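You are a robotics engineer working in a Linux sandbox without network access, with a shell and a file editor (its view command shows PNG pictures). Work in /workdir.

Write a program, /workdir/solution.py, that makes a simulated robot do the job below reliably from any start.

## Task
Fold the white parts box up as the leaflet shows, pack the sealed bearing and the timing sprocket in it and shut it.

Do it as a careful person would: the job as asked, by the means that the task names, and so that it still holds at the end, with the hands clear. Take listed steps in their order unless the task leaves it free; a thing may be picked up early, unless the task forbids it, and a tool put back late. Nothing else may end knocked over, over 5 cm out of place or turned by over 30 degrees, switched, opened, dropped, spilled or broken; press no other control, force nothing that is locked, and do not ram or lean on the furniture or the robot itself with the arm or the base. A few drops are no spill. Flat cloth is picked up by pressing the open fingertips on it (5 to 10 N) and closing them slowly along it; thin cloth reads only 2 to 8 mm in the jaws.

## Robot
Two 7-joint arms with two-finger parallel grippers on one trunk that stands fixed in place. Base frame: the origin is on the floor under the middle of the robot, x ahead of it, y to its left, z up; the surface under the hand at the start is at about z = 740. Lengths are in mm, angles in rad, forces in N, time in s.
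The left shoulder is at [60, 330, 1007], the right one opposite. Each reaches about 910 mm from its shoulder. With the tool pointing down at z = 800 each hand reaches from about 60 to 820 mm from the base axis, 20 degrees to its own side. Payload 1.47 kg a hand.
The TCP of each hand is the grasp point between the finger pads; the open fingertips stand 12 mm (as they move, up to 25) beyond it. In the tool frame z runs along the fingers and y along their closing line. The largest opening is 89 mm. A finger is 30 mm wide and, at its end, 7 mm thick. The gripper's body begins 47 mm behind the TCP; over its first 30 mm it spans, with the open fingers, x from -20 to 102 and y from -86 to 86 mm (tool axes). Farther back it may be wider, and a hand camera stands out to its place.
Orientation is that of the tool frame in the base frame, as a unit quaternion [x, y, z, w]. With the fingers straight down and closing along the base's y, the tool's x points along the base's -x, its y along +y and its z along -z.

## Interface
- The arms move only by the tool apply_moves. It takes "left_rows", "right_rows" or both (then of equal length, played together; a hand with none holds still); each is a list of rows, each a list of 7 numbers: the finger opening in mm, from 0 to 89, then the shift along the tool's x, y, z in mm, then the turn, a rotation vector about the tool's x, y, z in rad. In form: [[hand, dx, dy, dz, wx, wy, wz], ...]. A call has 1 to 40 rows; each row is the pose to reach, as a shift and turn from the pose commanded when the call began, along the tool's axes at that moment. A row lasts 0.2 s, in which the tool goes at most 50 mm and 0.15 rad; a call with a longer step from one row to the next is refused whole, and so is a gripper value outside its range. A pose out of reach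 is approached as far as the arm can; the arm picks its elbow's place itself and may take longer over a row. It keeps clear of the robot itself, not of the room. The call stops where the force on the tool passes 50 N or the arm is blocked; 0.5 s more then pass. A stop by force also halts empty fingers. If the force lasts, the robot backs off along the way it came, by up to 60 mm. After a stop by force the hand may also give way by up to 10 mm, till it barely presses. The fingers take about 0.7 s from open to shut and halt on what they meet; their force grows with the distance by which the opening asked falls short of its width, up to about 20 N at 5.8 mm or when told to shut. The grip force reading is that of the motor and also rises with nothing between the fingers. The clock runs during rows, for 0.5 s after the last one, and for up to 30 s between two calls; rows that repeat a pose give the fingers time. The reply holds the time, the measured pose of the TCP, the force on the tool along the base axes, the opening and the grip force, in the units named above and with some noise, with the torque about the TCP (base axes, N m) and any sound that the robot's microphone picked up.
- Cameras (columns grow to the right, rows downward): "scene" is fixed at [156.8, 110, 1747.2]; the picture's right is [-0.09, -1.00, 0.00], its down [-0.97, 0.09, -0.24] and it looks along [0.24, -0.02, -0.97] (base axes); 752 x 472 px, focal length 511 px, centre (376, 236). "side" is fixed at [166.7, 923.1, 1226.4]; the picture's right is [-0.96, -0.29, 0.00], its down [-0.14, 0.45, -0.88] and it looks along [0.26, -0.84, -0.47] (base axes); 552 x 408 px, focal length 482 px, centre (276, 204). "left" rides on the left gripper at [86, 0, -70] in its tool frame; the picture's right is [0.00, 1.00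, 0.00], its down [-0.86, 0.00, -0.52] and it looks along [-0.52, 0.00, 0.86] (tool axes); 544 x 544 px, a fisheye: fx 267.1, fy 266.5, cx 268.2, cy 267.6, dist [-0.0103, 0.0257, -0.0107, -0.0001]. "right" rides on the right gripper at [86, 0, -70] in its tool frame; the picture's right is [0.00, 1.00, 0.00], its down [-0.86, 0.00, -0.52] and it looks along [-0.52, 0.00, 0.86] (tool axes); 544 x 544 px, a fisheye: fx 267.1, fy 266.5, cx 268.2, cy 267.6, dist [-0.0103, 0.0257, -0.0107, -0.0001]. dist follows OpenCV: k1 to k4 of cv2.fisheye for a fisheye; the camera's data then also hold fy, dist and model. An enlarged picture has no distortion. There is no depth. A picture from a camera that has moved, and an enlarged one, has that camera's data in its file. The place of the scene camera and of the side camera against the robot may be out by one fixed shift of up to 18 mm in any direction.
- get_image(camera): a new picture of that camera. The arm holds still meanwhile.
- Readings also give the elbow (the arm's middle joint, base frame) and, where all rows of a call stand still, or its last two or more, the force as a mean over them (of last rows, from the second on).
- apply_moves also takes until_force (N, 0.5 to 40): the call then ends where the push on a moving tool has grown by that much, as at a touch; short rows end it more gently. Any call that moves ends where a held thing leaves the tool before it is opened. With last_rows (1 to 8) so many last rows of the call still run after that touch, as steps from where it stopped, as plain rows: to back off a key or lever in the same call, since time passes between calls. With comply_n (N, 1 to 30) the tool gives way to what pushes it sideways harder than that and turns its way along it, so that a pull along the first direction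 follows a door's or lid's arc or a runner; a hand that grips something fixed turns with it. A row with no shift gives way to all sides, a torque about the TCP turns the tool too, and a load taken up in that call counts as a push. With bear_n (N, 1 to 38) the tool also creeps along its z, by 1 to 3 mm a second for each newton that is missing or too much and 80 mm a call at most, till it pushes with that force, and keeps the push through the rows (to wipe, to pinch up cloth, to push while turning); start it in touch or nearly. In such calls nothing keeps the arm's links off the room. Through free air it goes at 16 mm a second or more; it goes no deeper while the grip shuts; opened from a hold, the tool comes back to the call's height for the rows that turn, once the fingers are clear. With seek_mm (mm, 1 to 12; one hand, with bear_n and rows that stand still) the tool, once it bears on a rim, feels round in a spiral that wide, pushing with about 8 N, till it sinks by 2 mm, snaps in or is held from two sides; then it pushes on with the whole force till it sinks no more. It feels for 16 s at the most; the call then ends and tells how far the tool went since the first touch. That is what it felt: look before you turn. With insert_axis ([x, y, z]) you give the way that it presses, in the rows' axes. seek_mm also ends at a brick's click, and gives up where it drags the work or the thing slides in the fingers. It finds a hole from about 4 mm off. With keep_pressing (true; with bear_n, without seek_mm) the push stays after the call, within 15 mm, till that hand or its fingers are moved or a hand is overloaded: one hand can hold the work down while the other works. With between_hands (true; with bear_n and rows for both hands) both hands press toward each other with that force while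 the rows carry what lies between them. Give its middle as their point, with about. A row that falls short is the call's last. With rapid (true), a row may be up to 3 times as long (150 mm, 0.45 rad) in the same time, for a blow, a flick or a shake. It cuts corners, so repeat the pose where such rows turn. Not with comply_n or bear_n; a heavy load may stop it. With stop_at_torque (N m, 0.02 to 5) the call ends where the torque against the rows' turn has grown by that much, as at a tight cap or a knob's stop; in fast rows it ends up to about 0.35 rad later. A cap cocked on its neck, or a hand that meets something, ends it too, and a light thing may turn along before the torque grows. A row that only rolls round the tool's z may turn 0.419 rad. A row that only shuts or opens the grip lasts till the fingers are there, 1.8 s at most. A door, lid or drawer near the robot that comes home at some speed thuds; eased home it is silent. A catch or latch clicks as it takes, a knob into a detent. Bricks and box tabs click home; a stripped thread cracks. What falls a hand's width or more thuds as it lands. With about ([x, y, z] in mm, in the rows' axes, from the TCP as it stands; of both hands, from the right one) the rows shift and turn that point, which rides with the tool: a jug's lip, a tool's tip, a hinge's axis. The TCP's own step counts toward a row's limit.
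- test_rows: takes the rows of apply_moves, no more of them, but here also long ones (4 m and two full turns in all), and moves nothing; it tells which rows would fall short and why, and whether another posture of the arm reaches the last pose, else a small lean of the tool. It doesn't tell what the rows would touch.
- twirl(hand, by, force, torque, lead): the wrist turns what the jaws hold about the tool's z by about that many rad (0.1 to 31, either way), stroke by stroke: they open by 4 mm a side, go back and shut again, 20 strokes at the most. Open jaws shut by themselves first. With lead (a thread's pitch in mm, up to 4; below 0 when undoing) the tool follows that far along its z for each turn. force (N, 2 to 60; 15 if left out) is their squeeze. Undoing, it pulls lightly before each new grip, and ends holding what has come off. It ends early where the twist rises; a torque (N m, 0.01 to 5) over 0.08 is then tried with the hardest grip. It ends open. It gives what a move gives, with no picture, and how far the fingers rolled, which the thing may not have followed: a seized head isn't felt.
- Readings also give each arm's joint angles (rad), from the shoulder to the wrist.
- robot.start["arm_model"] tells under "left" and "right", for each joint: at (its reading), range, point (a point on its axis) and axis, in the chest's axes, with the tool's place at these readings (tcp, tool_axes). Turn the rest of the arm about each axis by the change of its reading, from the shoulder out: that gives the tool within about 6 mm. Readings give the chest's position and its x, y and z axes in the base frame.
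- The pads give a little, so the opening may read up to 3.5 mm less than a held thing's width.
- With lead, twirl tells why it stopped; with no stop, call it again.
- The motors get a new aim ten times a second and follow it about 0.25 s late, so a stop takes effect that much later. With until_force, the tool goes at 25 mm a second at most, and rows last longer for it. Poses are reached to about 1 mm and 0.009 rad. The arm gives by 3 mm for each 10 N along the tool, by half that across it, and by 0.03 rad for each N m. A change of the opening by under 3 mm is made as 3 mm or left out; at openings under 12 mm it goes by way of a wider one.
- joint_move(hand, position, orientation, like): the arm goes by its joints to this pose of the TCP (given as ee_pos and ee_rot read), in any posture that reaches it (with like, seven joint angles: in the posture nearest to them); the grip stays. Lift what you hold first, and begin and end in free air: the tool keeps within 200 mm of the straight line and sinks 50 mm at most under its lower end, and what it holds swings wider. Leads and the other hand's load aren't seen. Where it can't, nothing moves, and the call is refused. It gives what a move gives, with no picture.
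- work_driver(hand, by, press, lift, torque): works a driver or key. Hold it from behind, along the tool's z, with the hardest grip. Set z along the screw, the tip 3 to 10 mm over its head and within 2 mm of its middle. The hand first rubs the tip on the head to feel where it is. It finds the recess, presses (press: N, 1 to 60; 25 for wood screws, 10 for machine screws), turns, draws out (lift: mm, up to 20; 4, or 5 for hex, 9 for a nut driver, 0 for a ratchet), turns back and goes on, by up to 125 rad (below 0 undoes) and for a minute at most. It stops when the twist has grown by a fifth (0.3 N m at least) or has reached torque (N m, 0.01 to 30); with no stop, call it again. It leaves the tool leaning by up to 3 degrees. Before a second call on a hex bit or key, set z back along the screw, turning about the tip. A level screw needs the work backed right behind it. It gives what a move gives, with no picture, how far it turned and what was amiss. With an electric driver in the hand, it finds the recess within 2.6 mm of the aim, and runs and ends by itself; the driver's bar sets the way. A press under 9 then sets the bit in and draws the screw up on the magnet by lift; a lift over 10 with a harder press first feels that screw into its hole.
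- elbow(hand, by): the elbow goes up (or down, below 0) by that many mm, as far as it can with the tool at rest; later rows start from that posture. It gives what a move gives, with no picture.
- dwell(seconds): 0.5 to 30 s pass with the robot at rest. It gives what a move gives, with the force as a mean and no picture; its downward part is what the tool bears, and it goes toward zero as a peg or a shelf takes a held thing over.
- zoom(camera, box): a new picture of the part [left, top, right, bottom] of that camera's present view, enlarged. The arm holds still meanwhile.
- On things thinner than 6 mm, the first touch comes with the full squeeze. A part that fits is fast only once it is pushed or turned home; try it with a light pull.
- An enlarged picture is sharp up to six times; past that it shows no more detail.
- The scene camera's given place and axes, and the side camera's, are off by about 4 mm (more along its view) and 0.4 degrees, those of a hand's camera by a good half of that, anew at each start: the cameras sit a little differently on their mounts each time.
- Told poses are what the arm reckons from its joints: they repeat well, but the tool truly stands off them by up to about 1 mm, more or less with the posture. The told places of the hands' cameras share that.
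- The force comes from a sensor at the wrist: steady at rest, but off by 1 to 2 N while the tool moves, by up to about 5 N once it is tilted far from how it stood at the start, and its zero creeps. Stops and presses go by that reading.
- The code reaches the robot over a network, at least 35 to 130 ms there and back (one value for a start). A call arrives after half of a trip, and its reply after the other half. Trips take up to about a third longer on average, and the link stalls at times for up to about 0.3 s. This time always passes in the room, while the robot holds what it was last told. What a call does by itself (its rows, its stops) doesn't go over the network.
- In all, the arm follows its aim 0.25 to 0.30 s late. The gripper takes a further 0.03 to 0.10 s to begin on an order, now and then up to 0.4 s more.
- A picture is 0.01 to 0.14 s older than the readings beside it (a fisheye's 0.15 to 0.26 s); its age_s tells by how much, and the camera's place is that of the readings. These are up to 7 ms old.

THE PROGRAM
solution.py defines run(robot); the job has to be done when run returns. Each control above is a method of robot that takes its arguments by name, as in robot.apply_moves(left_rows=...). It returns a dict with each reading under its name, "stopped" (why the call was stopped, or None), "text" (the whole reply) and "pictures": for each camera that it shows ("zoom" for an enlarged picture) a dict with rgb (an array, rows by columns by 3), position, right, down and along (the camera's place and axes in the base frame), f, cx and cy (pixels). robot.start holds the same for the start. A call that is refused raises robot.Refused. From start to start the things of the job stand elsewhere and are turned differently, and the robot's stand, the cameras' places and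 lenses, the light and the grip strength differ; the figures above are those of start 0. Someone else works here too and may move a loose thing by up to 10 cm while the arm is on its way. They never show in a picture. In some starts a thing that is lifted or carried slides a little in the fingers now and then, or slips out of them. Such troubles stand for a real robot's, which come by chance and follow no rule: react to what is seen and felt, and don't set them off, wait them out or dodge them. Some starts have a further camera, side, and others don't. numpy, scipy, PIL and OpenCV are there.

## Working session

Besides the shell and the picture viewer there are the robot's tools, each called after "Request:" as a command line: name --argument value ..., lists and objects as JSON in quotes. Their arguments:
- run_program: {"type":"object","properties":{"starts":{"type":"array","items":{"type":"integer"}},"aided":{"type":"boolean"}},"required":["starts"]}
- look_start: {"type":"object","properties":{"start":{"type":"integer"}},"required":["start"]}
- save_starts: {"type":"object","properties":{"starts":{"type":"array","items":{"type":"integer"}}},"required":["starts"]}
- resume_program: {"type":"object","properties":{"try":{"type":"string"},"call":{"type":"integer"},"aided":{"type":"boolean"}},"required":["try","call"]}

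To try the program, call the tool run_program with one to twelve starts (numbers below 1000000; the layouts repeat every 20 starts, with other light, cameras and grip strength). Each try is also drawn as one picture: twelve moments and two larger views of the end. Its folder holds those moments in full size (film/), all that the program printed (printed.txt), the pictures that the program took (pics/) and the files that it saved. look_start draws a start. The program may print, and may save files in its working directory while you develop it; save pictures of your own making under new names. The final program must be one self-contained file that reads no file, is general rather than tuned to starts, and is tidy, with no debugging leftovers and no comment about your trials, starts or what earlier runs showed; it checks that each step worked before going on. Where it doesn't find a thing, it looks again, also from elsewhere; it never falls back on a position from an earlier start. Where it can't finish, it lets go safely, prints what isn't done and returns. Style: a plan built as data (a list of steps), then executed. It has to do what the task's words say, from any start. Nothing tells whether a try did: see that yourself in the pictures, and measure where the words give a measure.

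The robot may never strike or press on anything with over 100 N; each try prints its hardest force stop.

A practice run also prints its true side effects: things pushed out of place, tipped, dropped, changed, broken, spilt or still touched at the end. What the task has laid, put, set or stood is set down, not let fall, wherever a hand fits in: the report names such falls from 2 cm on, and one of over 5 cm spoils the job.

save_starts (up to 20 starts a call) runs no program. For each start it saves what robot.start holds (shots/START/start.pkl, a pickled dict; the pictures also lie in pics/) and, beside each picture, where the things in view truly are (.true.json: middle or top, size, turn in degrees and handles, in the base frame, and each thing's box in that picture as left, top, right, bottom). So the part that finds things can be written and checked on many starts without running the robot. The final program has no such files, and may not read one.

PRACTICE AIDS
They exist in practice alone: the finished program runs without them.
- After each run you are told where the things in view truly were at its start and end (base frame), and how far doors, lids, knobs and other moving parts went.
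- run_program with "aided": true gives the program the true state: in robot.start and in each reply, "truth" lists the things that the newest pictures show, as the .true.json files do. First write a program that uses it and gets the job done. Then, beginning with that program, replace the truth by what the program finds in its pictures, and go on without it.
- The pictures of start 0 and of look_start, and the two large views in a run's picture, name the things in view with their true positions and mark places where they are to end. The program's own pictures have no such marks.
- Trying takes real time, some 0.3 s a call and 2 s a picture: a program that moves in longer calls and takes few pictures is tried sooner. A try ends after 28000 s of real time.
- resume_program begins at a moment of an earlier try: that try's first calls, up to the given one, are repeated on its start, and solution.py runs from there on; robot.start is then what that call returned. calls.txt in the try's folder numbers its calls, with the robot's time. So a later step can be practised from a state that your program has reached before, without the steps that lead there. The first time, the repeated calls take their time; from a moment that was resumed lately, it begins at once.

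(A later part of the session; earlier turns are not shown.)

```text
truly, at the start (base frame, mm): white parts box middle [508.0, 129.0, 741.0], turned -11.0 degrees; sealed bearing middle [589.0, -173.0, 749.0], turned -23.0 degrees; white parts box inside top [508.0, 130.0, 743.0], turned -11.0 degrees; timing sprocket middle [460.0, -121.0, 750.0], turned 37.0 degrees; white parts box left back ear middle [421.0, 265.0, 741.0], turned to 0.0 degrees (shut 90.0, open 0.0); white parts box left side middle [398.0, 151.0, 741.0], turned to 0.0 degrees (shut 90.0, open 0.0); white parts box back wall middle [531.0, 244.0, 741.0], turned to -0.0 degrees (shut 90.0, open 0.0); white parts box inner wall middle [473.0, -42.0, 741.0], turned to 0.0 degrees (shut 90.0, open 0.0); white parts box left lid wing middle [454.0, 377.0, 741.0], turned to 0.0 degrees (shut 90.0, open 0.0); white parts box wall top middle [479.0, -15.0, 741.0], turned to -0.0 degrees (shut 90.0, open 0.0); white parts box left front ear middle [374.0, 36.0, 741.0], turned to -0.0 degrees (shut 90.0, open 0.0); white parts box lid middle [553.0, 353.0, 741.0], turned to 0.0 degrees (shut 90.0, open 0.0); white parts box front wall middle [484.0, 14.0, 741.0], turned to -0.0 degrees (shut 90.0, open 0.0); white parts box right front ear middle [594.0, -9.0, 741.0], turned to -0.0 degrees (shut 90.0, open 0.0); white parts box right back ear middle [641.0, 221.0, 741.0], turned to 0.0 degrees (shut 90.0, open 0.0); white parts box right side middle [618.0, 106.0, 741.0], turned to 0.0 degrees (shut 90.0, open 0.0)
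truly, at the end (base frame, mm): white parts box middle [481.0, -93.0, 741.0], turned 0.0 degrees; sealed bearing middle [448.0, -92.0, 752.0], turned 0.0 degrees; white parts box inside top [481.0, -91.0, 743.0], turned 0.0 degrees; timing sprocket middle [515.0, -92.0, 753.0], turned 91.0 degrees; white parts box wall top middle [482.0, -181.0, 793.0], turned to 89.7 degrees (shut 90.0, open 0.0); white parts box left front ear middle [424.0, -181.0, 767.0], turned to 89.6 degrees (shut 90.0, open 0.0); white parts box front wall middle [482.0, -184.0, 767.0], turned to 89.4 degrees (shut 90.0, open 0.0); white parts box lid flap middle [482.0, -173.0, 769.0], turned to 86.5 degrees (shut 90.0, open 0.0); white parts box inner wall middle [482.0, -177.0, 767.0], turned to 89.5 degrees (shut 90.0, open 0.0); white parts box lid middle [481.0, -85.0, 791.0], turned to 93.2 degrees (shut 90.0, open 0.0); white parts box left lid wing middle [402.0, -89.0, 771.0], turned to 96.0 degrees (shut 90.0, open 0.0); white parts box left side middle [395.0, -93.0, 767.0], turned to 89.5 degrees (shut 90.0, open 0.0); white parts box right front ear middle [539.0, -181.0, 767.0], turned to 89.6 degrees (shut 90.0, open 0.0); white parts box right lid wing middle [561.0, -88.0, 771.0], turned to 97.4 degrees (shut 90.0, open 0.0); white parts box right side middle [568.0, -92.0, 767.0], turned to 89.4 degrees (shut 90.0, open 0.0); white parts box left back ear middle [423.0, -4.0, 767.0], turned to 89.4 degrees (shut 90.0, open 0.0)
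truly, parts that move: white parts box left back ear turns from 90 (shut) to 0 (open) degrees: 0 at the start, -21.9 to 170.7 on the way, 89.4 at the end; white parts box left side turns from 90 (shut) to 0 (open) degrees: 0 at the start, 0 to 144 on the way, 89.5 at the end; white parts box back wall turns from 90 (shut) to 0 (open) degrees: -0 at the start, -0.1 to 89.6 on the way, 87.6 at the end; white parts box inner wall turns from 90 (shut) to 0 (open) degrees: 0 at the start, 0 to 108 on the way, 89.5 at the end; white parts box left lid wing turns from 90 (shut) to 0 (open) degrees: 0 at the start, 0 to 169.7 on the way, 96 at the end; white parts box wall top turns from 90 (shut) to 0 (open) degrees: -0 at the start, -0 to 98.3 on the way, 89.7 at the end; white parts box left front ear turns from 90 (shut) to 0 (open) degrees: -0 at the start, -21.9 to 170.3 on the way, 89.6 at the end; white parts box lid turns from 90 (shut) to 0 (open) degrees: 0 at the start, -1.8 to 93.2 on the way, 93.2 at the end
The box is folded, packed and shut.

start 119: the program ran to its end; ended at 1120 s after 622 calls; force stops 0; side effects: none; picture: runs/091_start119/film.png
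truly, at the start (base frame, mm): white parts box middle [501.0, 184.0, 741.0], turned 40.0 degrees; sealed bearing middle [444.0, -60.0, 749.0], turned 78.0 degrees; white parts box inside top [500.0, 185.0, 743.0], turned 40.0 degrees; timing sprocket middle [652.0, -184.0, 750.0], turned -47.0 degrees; white parts box back wall middle [427.0, 274.0, 741.0], turned to -0.0 degrees (shut 90.0, open 0.0); white parts box left back ear middle [341.0, 202.0, 741.0], turned to 0.0 degrees (shut 90.0, open 0.0); white parts box lid middle [355.0, 361.0, 741.0], turned to -0.0 degrees (shut 90.0, open 0.0); white parts box left lid wing middle [274.0, 298.0, 741.0], turned to 0.0 degrees (shut 90.0, open 0.0); white parts box left side middle [415.0, 112.0, 741.0], turned to 0.0 degrees (shut 90.0, open 0.0); white parts box right back ear middle [513.0, 345.0, 741.0], turned to 0.0 degrees (shut 90.0, open 0.0); white parts box right lid wing middle [432.0, 428.0, 741.0], turned to 0.0 degrees (shut 90.0, open 0.0); white parts box right side middle [588.0, 255.0, 741.0], turned to -0.0 degrees (shut 90.0, open 0.0); white parts box lid flap middle [287.0, 443.0, 741.0], turned to 0.0 degrees (shut 90.0, open 0.0); white parts box front wall middle [576.0, 94.0, 741.0], turned to -0.0 degrees (shut 90.0, open 0.0); white parts box left front ear middle [490.0, 22.0, 741.0], turned to -0.0 degrees (shut 90.0, open 0.0); white parts box wall top middle [595.0, 71.0, 741.0], turned to -0.0 degrees (shut 90.0, open 0.0)
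truly, at the end (base frame, mm): white parts box middle [483.0, -91.0, 741.0], turned 1.0 degrees; sealed bearing middle [449.0, -92.0, 752.0], turned 133.0 degrees; white parts box inside top [483.0, -89.0, 743.0], turned 1.0 degrees; timing sprocket middle [516.0, -90.0, 753.0], turned -39.0 degrees; white parts box wall top middle [484.0, -180.0, 793.0], turned to 90.2 degrees (shut 90.0, open 0.0); white parts box left front ear middle [426.0, -180.0, 767.0], turned to 89.6 degrees (shut 90.0, open 0.0); white parts box front wall middle [484.0, -183.0, 767.0], turned to 89.4 degrees (shut 90.0, open 0.0); white parts box lid flap middle [484.0, -171.0, 768.0], turned to 86.4 degrees (shut 90.0, open 0.0); white parts box inner wall middle [484.0, -176.0, 767.0], turned to 89.0 degrees (shut 90.0, open 0.0); white parts box lid middle [483.0, -84.0, 791.0], turned to 93.4 degrees (shut 90.0, open 0.0); white parts box left lid wing middle [403.0, -88.0, 771.0], turned to 96.3 degrees (shut 90.0, open 0.0); white parts box left side middle [396.0, -92.0, 767.0], turned to 89.6 degrees (shut 90.0, open 0.0); white parts box right front ear middle [541.0, -179.0, 767.0], turned to 89.6 degrees (shut 90.0, open 0.0); white parts box right lid wing middle [562.0, -86.0, 771.0], turned to 97.5 degrees (shut 90.0, open 0.0); white parts box right side middle [570.0, -90.0, 767.0], turned to 89.4 degrees (shut 90.0, open 0.0); white parts box left back ear middle [424.0, -3.0, 767.0], turned to 89.4 degrees (shut 90.0, open 0.0)
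truly, parts that move: white parts box back wall turns from 90 (shut) to 0 (open) degrees: -0 at the start, -0.1 to 89.8 on the way, 87.6 at the end; white parts box left back ear turns from 90 (shut) to 0 (open) degrees: 0 at the start, -26 to 170.2 on the way, 89.4 at the end; white parts box lid turns from 90 (shut) to 0 (open) degrees: -0 at the start, -1.7 to 93.4 on the way, 93.4 at the end; white parts box left lid wing turns from 90 (shut) to 0 (open) degrees: 0 at the start, 0 to 170 on the way, 96.3 at the end; white parts box left side turns from 90 (shut) to 0 (open) degrees: 0 at the start, 0 to 145.5 on the way, 89.6 at the end; white parts box right back ear turns from 90 (shut) to 0 (open) degrees: 0 at the start, -18.9 to 171.2 on the way, 89.5 at the end; white parts box right lid wing turns from 90 (shut) to 0 (open) degrees: 0 at the start, 0 to 172 on the way, 97.5 at the end; white parts box right side turns from 90 (shut) to 0 (open) degrees: -0 at the start, -0 to 143 on the way, 89.4 at the end
The box is folded, packed and shut.
```

View /workdir/runs/091_start114/film.png

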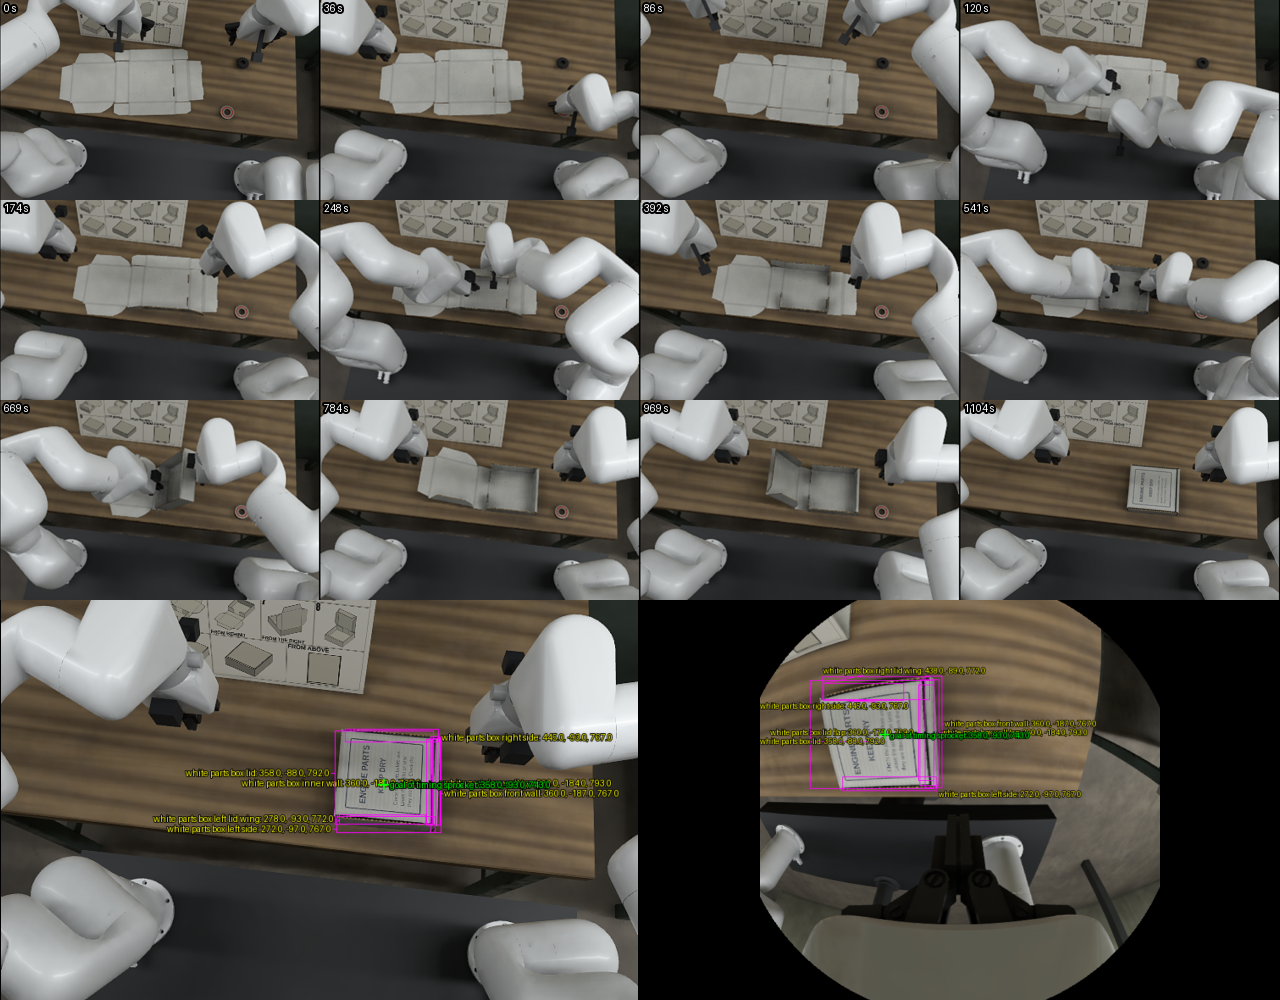

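```bash
cd /workdir; md5sum solution.py final_c.py runs/091_start11*/solution.py; for d in runs/091_start11*; do echo $d $(cat $d/printed.txt); done; ls runs/091_start114/film
```

```text
21cd998116868430c6e723c099baf69a  solution.py
21cd998116868430c6e723c099baf69a  final_c.py
21cd998116868430c6e723c099baf69a  runs/091_start110/solution.py
21cd998116868430c6e723c099baf69a  runs/091_start111/solution.py
21cd998116868430c6e723c099baf69a  runs/091_start112/solution.py
21cd998116868430c6e723c099baf69a  runs/091_start113/solution.py
21cd998116868430c6e723c099baf69a  runs/091_start114/solution.py
21cd998116868430c6e723c099baf69a  runs/091_start115/solution.py
21cd998116868430c6e723c099baf69a  runs/091_start116/solution.py
21cd998116868430c6e723c099baf69a  runs/091_start117/solution.py
21cd998116868430c6e723c099baf69a  runs/091_start118/solution.py
21cd998116868430c6e723c099baf69a  runs/091_start119/solution.py
runs/091_start110 The box is folded, packed and shut.
runs/091_start111 The box is folded, packed and shut.
runs/091_start112 The box is folded, packed and shut.
runs/091_start113 The box is folded, packed and shut.
runs/091_start114 The box is folded, packed and shut.
runs/091_start115 The box is folded, packed and shut.
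runs/091_start116 The box is folded, packed and shut.
runs/091_start117 The box is folded, packed and shut.
runs/091_start118 The box is folded, packed and shut.
runs/091_start119 The box is folded, packed and shut.
00_0s.png
01_36s.png
02_86s.png
03_120s.png
04_174s.png
05_248s.png
06_392s.png
07_541s.png
08_669s.png
09_784s.png
10_969s.png
11_1104s.png
```

Request:
run_program --starts '[120,121,122,123,124,125,126,127,128,129]' --aided false

```text
start 120: the program ran to its end; ended at 945 s after 536 calls; force stops 0; side effects: none; picture: runs/092_start120/film.png
truly, at the start (base frame, mm): white parts box middle [485.0, 130.0, 741.0], turned 24.0 degrees; sealed bearing middle [465.0, -147.0, 749.0], turned -23.0 degrees; white parts box inside top [484.0, 132.0, 743.0], turned 24.0 degrees; timing sprocket middle [294.0, -72.0, 750.0], turned 38.0 degrees; leaflet middle [767.0, 273.0, 873.0], turned -80.0 degrees; white parts box right back ear middle [540.0, 282.0, 741.0], turned to 0.0 degrees (shut 90.0, open 0.0); white parts box right side middle [588.0, 175.0, 741.0], turned to 0.0 degrees (shut 90.0, open 0.0); white parts box right lid wing middle [485.0, 384.0, 741.0], turned to 0.0 degrees (shut 90.0, open 0.0); white parts box left front ear middle [429.0, -22.0, 741.0], turned to -0.0 degrees (shut 90.0, open 0.0); white parts box back wall middle [438.0, 238.0, 741.0], turned to -0.0 degrees (shut 90.0, open 0.0); white parts box inner wall middle [555.0, -30.0, 741.0], turned to 0.0 degrees (shut 90.0, open 0.0); white parts box lid middle [393.0, 340.0, 741.0], turned to 0.0 degrees (shut 90.0, open 0.0); white parts box wall top middle [544.0, -4.0, 741.0], turned to -0.0 degrees (shut 90.0, open 0.0); white parts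 box front wall middle [532.0, 23.0, 741.0], turned to -0.0 degrees (shut 90.0, open 0.0); white parts box right front ear middle [635.0, 68.0, 741.0], turned to -0.0 degrees (shut 90.0, open 0.0); white parts box left side middle [382.0, 85.0, 741.0], turned to 0.0 degrees (shut 90.0, open 0.0)
truly, at the end (base frame, mm): white parts box middle [455.0, -89.0, 741.0], turned 1.0 degrees; sealed bearing middle [525.0, -268.0, 749.0], turned -25.0 degrees; white parts box inside top [455.0, -87.0, 743.0], turned 1.0 degrees; timing sprocket middle [260.0, -132.0, 750.0], turned 37.0 degrees; white parts box lid flap middle [451.0, 235.0, 820.0], turned to 0.3 degrees (shut 90.0, open 0.0); white parts box wall top middle [456.0, -177.0, 793.0], turned to 90.3 degrees (shut 90.0, open 0.0); white parts box left lid wing middle [350.0, 135.0, 787.0], turned to 0.0 degrees (shut 90.0, open 0.0); white parts box left front ear middle [398.0, -178.0, 767.0], turned to 89.6 degrees (shut 90.0, open 0.0); white parts box lid middle [452.0, 133.0, 786.0], turned to -1.5 degrees (shut 90.0, open 0.0); white parts box front wall middle [456.0, -181.0, 767.0], turned to 89.4 degrees (shut 90.0, open 0.0); white parts box inner wall middle [456.0, -174.0, 767.0], turned to 88.9 degrees (shut 90.0, open 0.0); white parts box left side middle [368.0, -90.0, 767.0], turned to 89.5 degrees (shut 90.0, open 0.0); white parts box right front ear middle [513.0, -177.0, 767.0], turned to 89.6 degrees (shut 90.0, open 0.0); white parts box right lid wing middle [554.0, 137.0, 787.0], turned to 0.1 degrees (shut 90.0, open 0.0); white parts box left back ear middle [396.0, -1.0, 767.0], turned to 89.0 degrees (shut 90.0, open 0.0); white parts box right side middle [542.0, -88.0, 767.0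], turned to 89.5 degrees (shut 90.0, open 0.0)
truly, parts that move: white parts box right back ear turns from 90 (shut) to 0 (open) degrees: 0 at the start, -22.1 to 169.6 on the way, 87.8 at the end; white parts box right side turns from 90 (shut) to 0 (open) degrees: 0 at the start, 0 to 144.2 on the way, 89.5 at the end; white parts box right lid wing turns from 90 (shut) to 0 (open) degrees: 0 at the start, 0 to 0.1 on the way, 0.1 at the end; white parts box left front ear turns from 90 (shut) to 0 (open) degrees: -0 at the start, -22.5 to 169.7 on the way, 89.6 at the end; white parts box back wall turns from 90 (shut) to 0 (open) degrees: -0 at the start, -0.1 to 89.4 on the way, 19.9 at the end; white parts box inner wall turns from 90 (shut) to 0 (open) degrees: 0 at the start, 0 to 108.2 on the way, 88.9 at the end; white parts box lid turns from 90 (shut) to 0 (open) degrees: 0 at the start, -1.8 to 0.4 on the way, -1.5 at the end; white parts box wall top turns from 90 (shut) to 0 (open) degrees: -0 at the start, -0 to 98 on the way, 90.3 at the end
Could not fold the near wing: the finger stands on the card instead of beside it.
Not done: fold the near wing; fold the far wing; fold the flap; crease the lid; pack the bearing; pack the sprocket; shut the lid

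start 121: the program ran to its end; ended at 1222 s after 682 calls; force stops 0; side effects: none; picture: runs/092_start121/film.png
truly, at the start (base frame, mm): white parts box middle [394.0, 214.0, 741.0], turned 22.0 degrees; sealed bearing middle [283.0, -21.0, 749.0], turned 126.0 degrees; white parts box inside top [393.0, 216.0, 743.0], turned 22.0 degrees; timing sprocket middle [432.0, -149.0, 750.0], turned -154.0 degrees; white parts box right back ear middle [453.0, 365.0, 741.0], turned to 0.0 degrees (shut 90.0, open 0.0); white parts box back wall middle [350.0, 323.0, 741.0], turned to -0.0 degrees (shut 90.0, open 0.0); white parts box right side middle [498.0, 256.0, 741.0], turned to 0.0 degrees (shut 90.0, open 0.0); white parts box right lid wing middle [401.0, 468.0, 741.0], turned to 0.0 degrees (shut 90.0, open 0.0); white parts box lid middle [307.0, 427.0, 741.0], turned to 0.0 degrees (shut 90.0, open 0.0); white parts box left back ear middle [246.0, 280.0, 741.0], turned to 0.0 degrees (shut 90.0, open 0.0); white parts box left side middle [290.0, 172.0, 741.0], turned to 0.0 degrees (shut 90.0, open 0.0); white parts box right front ear middle [542.0, 148.0, 741.0], turned to -0.0 degrees (shut 90.0, open 0.0); white parts box front wall middle [438.0, 106.0, 741.0], turned to -0.0 degrees (shut 90.0, open 0.0); white parts box left lid wing middle [212.0, 391.0, 741.0], turned to 0.0 degrees (shut 90.0, open 0.0); white parts box wall top middle [449.0, 79.0, 741.0], turned to -0.0 degrees (shut 90.0, open 0.0); leaflet middle [719.0, 174.0, 873.0], turned -101.0 degrees
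truly, at the end (base frame, mm): white parts box middle [406.0, -96.0, 741.0], turned 1.0 degrees; sealed bearing middle [371.0, -97.0, 752.0], turned 161.0 degrees; white parts box inside top [406.0, -94.0, 743.0], turned 1.0 degrees; timing sprocket middle [440.0, -96.0, 753.0], turned -150.0 degrees; white parts box wall top middle [408.0, -184.0, 793.0], turned to 88.1 degrees (shut 90.0, open 0.0); white parts box left front ear middle [350.0, -185.0, 767.0], turned to 89.6 degrees (shut 90.0, open 0.0); white parts box front wall middle [408.0, -187.0, 767.0], turned to 89.4 degrees (shut 90.0, open 0.0); white parts box lid flap middle [407.0, -176.0, 769.0], turned to 86.6 degrees (shut 90.0, open 0.0); white parts box inner wall middle [407.0, -180.0, 768.0], turned to 91.1 degrees (shut 90.0, open 0.0); white parts box lid middle [406.0, -89.0, 791.0], turned to 93.2 degrees (shut 90.0, open 0.0); white parts box left lid wing middle [327.0, -93.0, 771.0], turned to 96.1 degrees (shut 90.0, open 0.0); white parts box right front ear middle [465.0, -183.0, 767.0], turned to 89.6 degrees (shut 90.0, open 0.0); white parts box left side middle [320.0, -97.0, 767.0], turned to 89.6 degrees (shut 90.0, open 0.0); white parts box right lid wing middle [486.0, -91.0, 771.0], turned to 97.6 degrees (shut 90.0, open 0.0); white parts box right side middle [493.0, -95.0, 767.0], turned to 89.4 degrees (shut 90.0, open 0.0); white parts box left back ear middle [347.0, -8.0, 767.0], turned to 89.4 degrees (shut 90.0, open 0.0)
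truly, parts that move: white parts box right back ear turns from 90 (shut) to 0 (open) degrees: 0 at the start, -21.3 to 170.9 on the way, 89.4 at the end; white parts box back wall turns from 90 (shut) to 0 (open) degrees: -0 at the start, -0.1 to 90.1 on the way, 87.6 at the end; white parts box right side turns from 90 (shut) to 0 (open) degrees: 0 at the start, 0 to 143.9 on the way, 89.4 at the end; white parts box right lid wing turns from 90 (shut) to 0 (open) degrees: 0 at the start, 0 to 172 on the way, 97.6 at the end; white parts box lid turns from 90 (shut) to 0 (open) degrees: 0 at the start, -1.8 to 93.2 on the way, 93.2 at the end; white parts box left back ear turns from 90 (shut) to 0 (open) degrees: 0 at the start, -25.8 to 171.9 on the way, 89.4 at the end; white parts box left side turns from 90 (shut) to 0 (open) degrees: 0 at the start, 0 to 145.5 on the way, 89.6 at the end; white parts box right front ear turns from 90 (shut) to 0 (open) degrees: -0 at the start, -21.3 to 171.9 on the way, 89.6 at the end
The box is folded, packed and shut.

start 122: the program ran to its end; ended at 1089 s after 596 calls; force stops 0; side effects: none; picture: runs/092_start122/film.png
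truly, at the start (base frame, mm): white parts box middle [522.0, -58.0, 741.0], turned 9.0 degrees; sealed bearing middle [656.0, -306.0, 749.0], turned 4.0 degrees; white parts box inside top [522.0, -56.0, 743.0], turned 9.0 degrees; timing sprocket middle [668.0, -232.0, 750.0], turned -91.0 degrees; white parts box back wall middle [503.0, 58.0, 741.0], turned to -0.0 degrees (shut 90.0, open 0.0); white parts box left back ear middle [393.0, 40.0, 741.0], turned to 0.0 degrees (shut 90.0, open 0.0); white parts box lid middle [485.0, 169.0, 741.0], turned to 0.0 degrees (shut 90.0, open 0.0); white parts box left lid wing middle [384.0, 156.0, 741.0], turned to 0.0 degrees (shut 90.0, open 0.0); white parts box left side middle [411.0, -76.0, 741.0], turned to 0.0 degrees (shut 90.0, open 0.0); white parts box right back ear middle [614.0, 76.0, 741.0], turned to 0.0 degrees (shut 90.0, open 0.0); white parts box inner wall middle [550.0, -230.0, 741.0], turned to 0.0 degrees (shut 90.0, open 0.0); white parts box right lid wing middle [585.0, 188.0, 741.0], turned to 0.0 degrees (shut 90.0, open 0.0); white parts box wall top middle [545.0, -202.0, 741.0], turned to -0.0 degrees (shut 90.0, open 0.0); white parts box left front ear middle [430.0, -192.0, 741.0], turned to -0.0 degrees (shut 90.0, open 0.0); white parts box right side middle [633.0, -40.0, 741.0], turned to 0.0 degrees (shut 90.0, open 0.0); white parts box front wall middle [541.0, -173.0, 741.0], turned to -0.0 degrees (shut 90.0, open 0.0)
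truly, at the end (base frame, mm): white parts box middle [511.0, -94.0, 741.0], turned 1.0 degrees; sealed bearing middle [478.0, -95.0, 752.0], turned 23.0 degrees; white parts box inside top [511.0, -92.0, 743.0], turned 1.0 degrees; timing sprocket middle [545.0, -94.0, 753.0], turned -71.0 degrees; white parts box wall top middle [512.0, -183.0, 793.0], turned to 90.2 degrees (shut 90.0, open 0.0); white parts box left front ear middle [455.0, -183.0, 767.0], turned to 89.6 degrees (shut 90.0, open 0.0); white parts box front wall middle [512.0, -186.0, 767.0], turned to 89.4 degrees (shut 90.0, open 0.0); white parts box lid flap middle [512.0, -174.0, 769.0], turned to 86.4 degrees (shut 90.0, open 0.0); white parts box inner wall middle [512.0, -179.0, 767.0], turned to 89.0 degrees (shut 90.0, open 0.0); white parts box lid middle [511.0, -87.0, 791.0], turned to 93.3 degrees (shut 90.0, open 0.0); white parts box left lid wing middle [431.0, -91.0, 771.0], turned to 96.2 degrees (shut 90.0, open 0.0); white parts box left side middle [424.0, -95.0, 767.0], turned to 89.4 degrees (shut 90.0, open 0.0); white parts box right front ear middle [570.0, -182.0, 767.0], turned to 89.6 degrees (shut 90.0, open 0.0); white parts box right lid wing middle [590.0, -89.0, 771.0], turned to 97.7 degrees (shut 90.0, open 0.0); white parts box right side middle [598.0, -93.0, 767.0], turned to 89.4 degrees (shut 90.0, open 0.0); white parts box left back ear middle [452.0, -6.0, 767.0], turned to 89.4 degrees (shut 90.0, open 0.0)
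truly, parts that move: white parts box back wall turns from 90 (shut) to 0 (open) degrees: -0 at the start, -0.1 to 89.4 on the way, 87.6 at the end; white parts box left back ear turns from 90 (shut) to 0 (open) degrees: 0 at the start, -27.6 to 171 on the way, 89.4 at the end; white parts box lid turns from 90 (shut) to 0 (open) degrees: 0 at the start, -1.7 to 93.3 on the way, 93.3 at the end; white parts box left lid wing turns from 90 (shut) to 0 (open) degrees: 0 at the start, 0 to 169.7 on the way, 96.2 at the end; white parts box left side turns from 90 (shut) to 0 (open) degrees: 0 at the start, 0 to 146.1 on the way, 89.4 at the end; white parts box right back ear turns from 90 (shut) to 0 (open) degrees: 0 at the start, -22.7 to 170.6 on the way, 89.4 at the end; white parts box inner wall turns from 90 (shut) to 0 (open) degrees: 0 at the start, 0 to 107.9 on the way, 89 at the end; white parts box right lid wing turns from 90 (shut) to 0 (open) degrees: 0 at the start, 0 to 172 on the way, 97.7 at the end
The box is folded, packed and shut.

start 123: the program ran to its end; ended at 1143 s after 606 calls; force stops 0; side effects: none; picture: runs/092_start123/film.png
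truly, at the start (base frame, mm): white parts box middle [470.0, 31.0, 741.0], turned 22.0 degrees; sealed bearing middle [275.0, -210.0, 749.0], turned 142.0 degrees; white parts box inside top [469.0, 33.0, 743.0], turned 22.0 degrees; timing sprocket middle [545.0, -210.0, 750.0], turned -62.0 degrees; white parts box inner wall middle [535.0, -131.0, 741.0], turned to 0.0 degrees (shut 90.0, open 0.0); white parts box wall top middle [525.0, -104.0, 741.0], turned to -0.0 degrees (shut 90.0, open 0.0); white parts box left front ear middle [410.0, -120.0, 741.0], turned to -0.0 degrees (shut 90.0, open 0.0); white parts box front wall middle [514.0, -78.0, 741.0], turned to -0.0 degrees (shut 90.0, open 0.0); white parts box back wall middle [426.0, 140.0, 741.0], turned to -0.0 degrees (shut 90.0, open 0.0); white parts box right back ear middle [530.0, 181.0, 741.0], turned to 0.0 degrees (shut 90.0, open 0.0); white parts box lid middle [384.0, 244.0, 741.0], turned to 0.0 degrees (shut 90.0, open 0.0); white parts box left back ear middle [322.0, 97.0, 741.0], turned to 0.0 degrees (shut 90.0, open 0.0); white parts box right lid wing middle [477.0, 285.0, 741.0], turned to 0.0 degrees (shut 90.0, open 0.0); white parts box right side middle [574.0, 73.0, 741.0], turned to 0.0 degrees (shut 90.0, open 0.0); white parts box left lid wing middle [288.0, 209.0, 741.0], turned to 0.0 degrees (shut 90.0, open 0.0); white parts box left side middle [366.0, -11.0, 741.0], turned to 0.0 degrees (shut 90.0, open 0.0)
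truly, at the end (base frame, mm): white parts box middle [452.0, -96.0, 741.0], turned 1.0 degrees; sealed bearing middle [417.0, -96.0, 752.0], turned 143.0 degrees; white parts box inside top [452.0, -94.0, 743.0], turned 1.0 degrees; timing sprocket middle [486.0, -95.0, 753.0], turned -3.0 degrees; white parts box wall top middle [454.0, -184.0, 793.0], turned to 90.4 degrees (shut 90.0, open 0.0); white parts box left front ear middle [397.0, -185.0, 767.0], turned to 89.6 degrees (shut 90.0, open 0.0); white parts box front wall middle [454.0, -187.0, 767.0], turned to 89.4 degrees (shut 90.0, open 0.0); white parts box lid flap middle [454.0, -176.0, 769.0], turned to 86.5 degrees (shut 90.0, open 0.0); white parts box inner wall middle [454.0, -180.0, 767.0], turned to 88.8 degrees (shut 90.0, open 0.0); white parts box lid middle [452.0, -88.0, 791.0], turned to 93.3 degrees (shut 90.0, open 0.0); white parts box left lid wing middle [372.0, -93.0, 771.0], turned to 97.0 degrees (shut 90.0, open 0.0); white parts box left side middle [365.0, -98.0, 767.0], turned to 89.5 degrees (shut 90.0, open 0.0); white parts box right front ear middle [512.0, -183.0, 767.0], turned to 89.6 degrees (shut 90.0, open 0.0); white parts box right lid wing middle [531.0, -90.0, 771.0], turned to 97.9 degrees (shut 90.0, open 0.0); white parts box left back ear middle [392.0, -8.0, 767.0], turned to 89.4 degrees (shut 90.0, open 0.0); white parts box right side middle [539.0, -94.0, 767.0], turned to 89.4 degrees (shut 90.0, open 0.0)
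truly, parts that move: white parts box inner wall turns from 90 (shut) to 0 (open) degrees: 0 at the start, 0 to 108.1 on the way, 88.8 at the end; white parts box wall top turns from 90 (shut) to 0 (open) degrees: -0 at the start, -0 to 97.4 on the way, 90.4 at the end; white parts box left front ear turns from 90 (shut) to 0 (open) degrees: -0 at the start, -25.3 to 171.5 on the way, 89.6 at the end; white parts box front wall turns from 90 (shut) to 0 (open) degrees: -0 at the start, -0 to 90.6 on the way, 89.4 at the end; white parts box back wall turns from 90 (shut) to 0 (open) degrees: -0 at the start, -0.1 to 90 on the way, 87.6 at the end; white parts box right back ear turns from 90 (shut) to 0 (open) degrees: 0 at the start, -20.7 to 170.7 on the way, 89.4 at the end; white parts box lid turns from 90 (shut) to 0 (open) degrees: 0 at the start, -1.7 to 93.3 on the way, 93.3 at the end; white parts box left back ear turns from 90 (shut) to 0 (open) degrees: 0 at the start, -25.3 to 171.8 on the way, 89.4 at the end
The box is folded, packed and shut.

start 124: the program ran to its end; ended at 1071 s after 600 calls; force stops 0; side effects: none; picture: runs/092_start124/film.png
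truly, at the start (base frame, mm): white parts box middle [394.0, 109.0, 741.0], turned -4.0 degrees; sealed bearing middle [436.0, -235.0, 749.0], turned -146.0 degrees; white parts box inside top [395.0, 111.0, 743.0], turned -4.0 degrees; timing sprocket middle [522.0, -245.0, 750.0], turned 61.0 degrees; white parts box right side middle [506.0, 102.0, 741.0], turned to 0.0 degrees (shut 90.0, open 0.0); white parts box right back ear middle [513.0, 219.0, 741.0], turned to 0.0 degrees (shut 90.0, open 0.0); white parts box right front ear middle [499.0, -15.0, 741.0], turned to -0.0 degrees (shut 90.0, open 0.0); white parts box back wall middle [402.0, 226.0, 741.0], turned to -0.0 degrees (shut 90.0, open 0.0); white parts box front wall middle [387.0, -8.0, 741.0], turned to -0.0 degrees (shut 90.0, open 0.0); white parts box inner wall middle [384.0, -65.0, 741.0], turned to 0.0 degrees (shut 90.0, open 0.0); white parts box wall top middle [386.0, -37.0, 741.0], turned to -0.0 degrees (shut 90.0, open 0.0); white parts box left side middle [283.0, 116.0, 741.0], turned to -0.0 degrees (shut 90.0, open 0.0); white parts box right lid wing middle [511.0, 335.0, 741.0], turned to 0.0 degrees (shut 90.0, open 0.0); leaflet middle [789.0, 228.0, 873.0], turned -78.0 degrees; white parts box left back ear middle [290.0, 232.0, 741.0], turned to 0.0 degrees (shut 90.0, open 0.0); white parts box lid middle [409.0, 338.0, 741.0], turned to 0.0 degrees (shut 90.0, open 0.0)
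truly, at the end (base frame, mm): white parts box middle [451.0, -90.0, 741.0], turned 1.0 degrees; sealed bearing middle [418.0, -90.0, 752.0], turned -105.0 degrees; white parts box inside top [451.0, -88.0, 743.0], turned 1.0 degrees; timing sprocket middle [486.0, -88.0, 753.0], turned 147.0 degrees; white parts box wall top middle [452.0, -178.0, 793.0], turned to 89.2 degrees (shut 90.0, open 0.0); white parts box left front ear middle [395.0, -179.0, 767.0], turned to 89.6 degrees (shut 90.0, open 0.0); white parts box front wall middle [452.0, -182.0, 767.0], turned to 89.4 degrees (shut 90.0, open 0.0); white parts box inner wall middle [452.0, -174.0, 767.0], turned to 90.0 degrees (shut 90.0, open 0.0); white parts box lid flap middle [452.0, -170.0, 768.0], turned to 86.3 degrees (shut 90.0, open 0.0); white parts box lid middle [451.0, -83.0, 791.0], turned to 93.5 degrees (shut 90.0, open 0.0); white parts box left lid wing middle [371.0, -87.0, 771.0], turned to 96.4 degrees (shut 90.0, open 0.0); white parts box left side middle [364.0, -91.0, 767.0], turned to 89.7 degrees (shut 90.0, open 0.0); white parts box right front ear middle [510.0, -177.0, 767.0], turned to 89.6 degrees (shut 90.0, open 0.0); white parts box right lid wing middle [530.0, -84.0, 771.0], turned to 97.4 degrees (shut 90.0, open 0.0); white parts box right side middle [538.0, -88.0, 767.0], turned to 89.4 degrees (shut 90.0, open 0.0); white parts box left back ear middle [391.0, -2.0, 767.0], turned to 89.5 degrees (shut 90.0, open 0.0)
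truly, parts that move: white parts box right side turns from 90 (shut) to 0 (open) degrees: 0 at the start, 0 to 144.3 on the way, 89.4 at the end; white parts box right back ear turns from 90 (shut) to 0 (open) degrees: 0 at the start, -22.4 to 172 on the way, 89.4 at the end; white parts box right front ear turns from 90 (shut) to 0 (open) degrees: -0 at the start, -22.5 to 170.9 on the way, 89.6 at the end; white parts box back wall turns from 90 (shut) to 0 (open) degrees: -0 at the start, -0.1 to 90 on the way, 87.6 at the end; white parts box front wall turns from 90 (shut) to 0 (open) degrees: -0 at the start, -0 to 90.6 on the way, 89.4 at the end; white parts box inner wall turns from 90 (shut) to 0 (open) degrees: 0 at the start, 0 to 108 on the way, 90 at the end; white parts box wall top turns from 90 (shut) to 0 (open) degrees: -0 at the start, -0 to 98.4 on the way, 89.2 at the end; white parts box left side turns from 90 (shut) to 0 (open) degrees: -0 at the start, -0 to 146.1 on the way, 89.7 at the end
The box is folded, packed and shut.

start 125: the program ran to its end; ended at 1173 s after 648 calls; force stops 0; side effects: none; picture: runs/092_start125/film.png
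truly, at the start (base frame, mm): white parts box middle [463.0, 173.0, 741.0], turned -4.0 degrees; sealed bearing middle [432.0, -228.0, 749.0], turned -127.0 degrees; white parts box inside top [464.0, 175.0, 743.0], turned -4.0 degrees; timing sprocket middle [561.0, -124.0, 750.0], turned -180.0 degrees; white parts box back wall middle [472.0, 290.0, 741.0], turned to -0.0 degrees (shut 90.0, open 0.0); white parts box right side middle [575.0, 165.0, 741.0], turned to 0.0 degrees (shut 90.0, open 0.0); white parts box right back ear middle [584.0, 281.0, 741.0], turned to 0.0 degrees (shut 90.0, open 0.0); white parts box left side middle [352.0, 181.0, 741.0], turned to 0.0 degrees (shut 90.0, open 0.0); white parts box left back ear middle [360.0, 298.0, 741.0], turned to 0.0 degrees (shut 90.0, open 0.0); white parts box front wall middle [455.0, 56.0, 741.0], turned to -0.0 degrees (shut 90.0, open 0.0); white parts box right front ear middle [567.0, 48.0, 741.0], turned to -0.0 degrees (shut 90.0, open 0.0); white parts box wall top middle [453.0, 27.0, 741.0], turned to -0.0 degrees (shut 90.0, open 0.0); white parts box lid middle [480.0, 402.0, 741.0], turned to 0.0 degrees (shut 90.0, open 0.0); white parts box right lid wing middle [582.0, 398.0, 741.0], turned to 0.0 degrees (shut 90.0, open 0.0); white parts box left front ear middle [343.0, 64.0, 741.0], turned to -0.0 degrees (shut 90.0, open 0.0); white parts box inner wall middle [451.0, -1.0, 741.0], turned to 0.0 degrees (shut 90.0, open 0.0)
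truly, at the end (base frame, mm): white parts box middle [451.0, -92.0, 741.0], turned 1.0 degrees; sealed bearing middle [418.0, -92.0, 752.0], turned -85.0 degrees; white parts box inside top [451.0, -90.0, 743.0], turned 1.0 degrees; timing sprocket middle [485.0, -91.0, 753.0], turned -176.0 degrees; white parts box wall top middle [452.0, -180.0, 793.0], turned to 89.0 degrees (shut 90.0, open 0.0); white parts box left front ear middle [395.0, -181.0, 767.0], turned to 89.6 degrees (shut 90.0, open 0.0); white parts box front wall middle [452.0, -184.0, 767.0], turned to 89.4 degrees (shut 90.0, open 0.0); white parts box lid flap middle [452.0, -172.0, 769.0], turned to 86.5 degrees (shut 90.0, open 0.0); white parts box inner wall middle [452.0, -176.0, 767.0], turned to 90.2 degrees (shut 90.0, open 0.0); white parts box lid middle [451.0, -85.0, 791.0], turned to 93.2 degrees (shut 90.0, open 0.0); white parts box left lid wing middle [371.0, -89.0, 771.0], turned to 96.0 degrees (shut 90.0, open 0.0); white parts box left side middle [365.0, -93.0, 767.0], turned to 89.4 degrees (shut 90.0, open 0.0); white parts box right front ear middle [510.0, -179.0, 767.0], turned to 89.6 degrees (shut 90.0, open 0.0); white parts box right lid wing middle [531.0, -87.0, 771.0], turned to 97.5 degrees (shut 90.0, open 0.0); white parts box right side middle [538.0, -91.0, 767.0], turned to 89.4 degrees (shut 90.0, open 0.0); white parts box left back ear middle [392.0, -4.0, 767.0], turned to 89.4 degrees (shut 90.0, open 0.0)
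truly, parts that move: white parts box back wall turns from 90 (shut) to 0 (open) degrees: -0 at the start, -0.1 to 89.2 on the way, 87.6 at the end; white parts box right side turns from 90 (shut) to 0 (open) degrees: 0 at the start, 0 to 144 on the way, 89.4 at the end; white parts box right back ear turns from 90 (shut) to 0 (open) degrees: 0 at the start, -21.6 to 170.9 on the way, 89.5 at the end; white parts box left side turns from 90 (shut) to 0 (open) degrees: 0 at the start, 0 to 145 on the way, 89.4 at the end; white parts box left back ear turns from 90 (shut) to 0 (open) degrees: 0 at the start, -24.4 to 169.7 on the way, 89.4 at the end; white parts box front wall turns from 90 (shut) to 0 (open) degrees: -0 at the start, -0 to 90.6 on the way, 89.4 at the end; white parts box right front ear turns from 90 (shut) to 0 (open) degrees: -0 at the start, -21.6 to 170.6 on the way, 89.6 at the end; white parts box wall top turns from 90 (shut) to 0 (open) degrees: -0 at the start, -0 to 98.7 on the way, 89 at the end
The box is folded, packed and shut.

start 126: the program ran to its end; ended at 1194 s after 655 calls; force stops 0; side effects: none; picture: runs/092_start126/film.png
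truly, at the start (base frame, mm): white parts box middle [498.0, 159.0, 741.0], turned 5.0 degrees; sealed bearing middle [505.0, -143.0, 749.0], turned 167.0 degrees; white parts box inside top [498.0, 161.0, 743.0], turned 5.0 degrees; timing sprocket middle [593.0, -74.0, 750.0], turned -31.0 degrees; white parts box left side middle [386.0, 149.0, 741.0], turned to 0.0 degrees (shut 90.0, open 0.0); white parts box left back ear middle [376.0, 266.0, 741.0], turned to 0.0 degrees (shut 90.0, open 0.0); white parts box back wall middle [488.0, 276.0, 741.0], turned to -0.0 degrees (shut 90.0, open 0.0); white parts box left front ear middle [397.0, 32.0, 741.0], turned to -0.0 degrees (shut 90.0, open 0.0); white parts box front wall middle [508.0, 42.0, 741.0], turned to -0.0 degrees (shut 90.0, open 0.0); white parts box right side middle [610.0, 169.0, 741.0], turned to 0.0 degrees (shut 90.0, open 0.0); white parts box wall top middle [511.0, 13.0, 741.0], turned to -0.0 degrees (shut 90.0, open 0.0); white parts box inner wall middle [513.0, -15.0, 741.0], turned to 0.0 degrees (shut 90.0, open 0.0); white parts box right back ear middle [600.0, 285.0, 741.0], turned to 0.0 degrees (shut 90.0, open 0.0); white parts box left lid wing middle [376.0, 382.0, 741.0], turned to 0.0 degrees (shut 90.0, open 0.0); white parts box lid middle [478.0, 387.0, 741.0], turned to 0.0 degrees (shut 90.0, open 0.0); white parts box right front ear middle [620.0, 52.0, 741.0], turned to -0.0 degrees (shut 90.0, open 0.0)
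truly, at the end (base frame, mm): white parts box middle [452.0, -95.0, 741.0], turned 0.0 degrees; sealed bearing middle [416.0, -97.0, 752.0], turned -135.0 degrees; white parts box inside top [452.0, -93.0, 743.0], turned 0.0 degrees; timing sprocket middle [485.0, -97.0, 753.0], turned -27.0 degrees; white parts box wall top middle [453.0, -183.0, 793.0], turned to 88.8 degrees (shut 90.0, open 0.0); white parts box left front ear middle [395.0, -183.0, 767.0], turned to 89.6 degrees (shut 90.0, open 0.0); white parts box front wall middle [453.0, -186.0, 767.0], turned to 89.4 degrees (shut 90.0, open 0.0); white parts box lid flap middle [452.0, -175.0, 769.0], turned to 86.6 degrees (shut 90.0, open 0.0); white parts box inner wall middle [452.0, -179.0, 768.0], turned to 90.4 degrees (shut 90.0, open 0.0); white parts box lid middle [452.0, -87.0, 791.0], turned to 93.2 degrees (shut 90.0, open 0.0); white parts box left lid wing middle [372.0, -91.0, 771.0], turned to 96.3 degrees (shut 90.0, open 0.0); white parts box left side middle [365.0, -95.0, 767.0], turned to 89.6 degrees (shut 90.0, open 0.0); white parts box right front ear middle [510.0, -182.0, 767.0], turned to 89.6 degrees (shut 90.0, open 0.0); white parts box right lid wing middle [531.0, -90.0, 771.0], turned to 97.7 degrees (shut 90.0, open 0.0); white parts box right side middle [539.0, -94.0, 767.0], turned to 89.4 degrees (shut 90.0, open 0.0); white parts box left back ear middle [393.0, -7.0, 767.0], turned to 89.4 degrees (shut 90.0, open 0.0)
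truly, parts that move: white parts box left side turns from 90 (shut) to 0 (open) degrees: 0 at the start, 0 to 145.4 on the way, 89.6 at the end; white parts box left back ear turns from 90 (shut) to 0 (open) degrees: 0 at the start, -25.7 to 171.8 on the way, 89.4 at the end; white parts box back wall turns from 90 (shut) to 0 (open) degrees: -0 at the start, -0.1 to 90.5 on the way, 87.6 at the end; white parts box left front ear turns from 90 (shut) to 0 (open) degrees: -0 at the start, -25.7 to 168.8 on the way, 89.6 at the end; white parts box front wall turns from 90 (shut) to 0 (open) degrees: -0 at the start, -0 to 90.6 on the way, 89.4 at the end; white parts box right side turns from 90 (shut) to 0 (open) degrees: 0 at the start, 0 to 143.7 on the way, 89.4 at the end; white parts box wall top turns from 90 (shut) to 0 (open) degrees: -0 at the start, -0 to 98 on the way, 88.8 at the end; white parts box inner wall turns from 90 (shut) to 0 (open) degrees: 0 at the start, 0 to 109 on the way, 90.4 at the end
The box is folded, packed and shut.

start 127: the program ran to its end; ended at 1045 s after 573 calls; force stops 0; side effects: none; picture: runs/092_start127/film.png
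truly, at the start (base frame, mm): white parts box middle [490.0, 57.0, 741.0], turned 1.0 degrees; sealed bearing middle [323.0, -253.0, 749.0], turned -153.0 degrees; white parts box inside top [489.0, 59.0, 743.0], turned 1.0 degrees; timing sprocket middle [423.0, -283.0, 750.0], turned 103.0 degrees; white parts box back wall middle [487.0, 174.0, 741.0], turned to -0.0 degrees (shut 90.0, open 0.0); white parts box left back ear middle [375.0, 171.0, 741.0], turned to 0.0 degrees (shut 90.0, open 0.0); white parts box left side middle [377.0, 54.0, 741.0], turned to 0.0 degrees (shut 90.0, open 0.0); white parts box lid middle [484.0, 286.0, 741.0], turned to 0.0 degrees (shut 90.0, open 0.0); white parts box left lid wing middle [382.0, 287.0, 741.0], turned to 0.0 degrees (shut 90.0, open 0.0); white parts box right back ear middle [598.0, 176.0, 741.0], turned to 0.0 degrees (shut 90.0, open 0.0); white parts box right side middle [602.0, 60.0, 741.0], turned to 0.0 degrees (shut 90.0, open 0.0); white parts box right lid wing middle [585.0, 292.0, 741.0], turned to 0.0 degrees (shut 90.0, open 0.0); white parts box front wall middle [493.0, -60.0, 741.0], turned to -0.0 degrees (shut 90.0, open 0.0); white parts box left front ear middle [381.0, -64.0, 741.0], turned to -0.0 degrees (shut 90.0, open 0.0); white parts box lid flap middle [481.0, 393.0, 741.0], turned to 0.0 degrees (shut 90.0, open 0.0); white parts box wall top middle [493.0, -89.0, 741.0], turned to -0.0 degrees (shut 90.0, open 0.0)
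truly, at the end (base frame, mm): white parts box middle [453.0, -94.0, 741.0], turned 1.0 degrees; sealed bearing middle [419.0, -95.0, 752.0], turned -73.0 degrees; white parts box inside top [453.0, -93.0, 743.0], turned 1.0 degrees; timing sprocket middle [485.0, -94.0, 753.0], turned 118.0 degrees; white parts box wall top middle [454.0, -183.0, 793.0], turned to 89.9 degrees (shut 90.0, open 0.0); white parts box left front ear middle [397.0, -184.0, 767.0], turned to 89.6 degrees (shut 90.0, open 0.0); white parts box lid flap middle [454.0, -175.0, 769.0], turned to 86.7 degrees (shut 90.0, open 0.0); white parts box front wall middle [454.0, -186.0, 767.0], turned to 89.4 degrees (shut 90.0, open 0.0); white parts box inner wall middle [454.0, -179.0, 767.0], turned to 89.3 degrees (shut 90.0, open 0.0); white parts box lid middle [453.0, -87.0, 791.0], turned to 93.0 degrees (shut 90.0, open 0.0); white parts box left lid wing middle [373.0, -92.0, 772.0], turned to 96.6 degrees (shut 90.0, open 0.0); white parts box left side middle [366.0, -96.0, 767.0], turned to 89.4 degrees (shut 90.0, open 0.0); white parts box right front ear middle [512.0, -182.0, 767.0], turned to 89.6 degrees (shut 90.0, open 0.0); white parts box right lid wing middle [532.0, -89.0, 772.0], turned to 97.5 degrees (shut 90.0, open 0.0); white parts box left back ear middle [394.0, -7.0, 767.0], turned to 89.4 degrees (shut 90.0, open 0.0); white parts box right side middle [540.0, -93.0, 767.0], turned to 89.4 degrees (shut 90.0, open 0.0)
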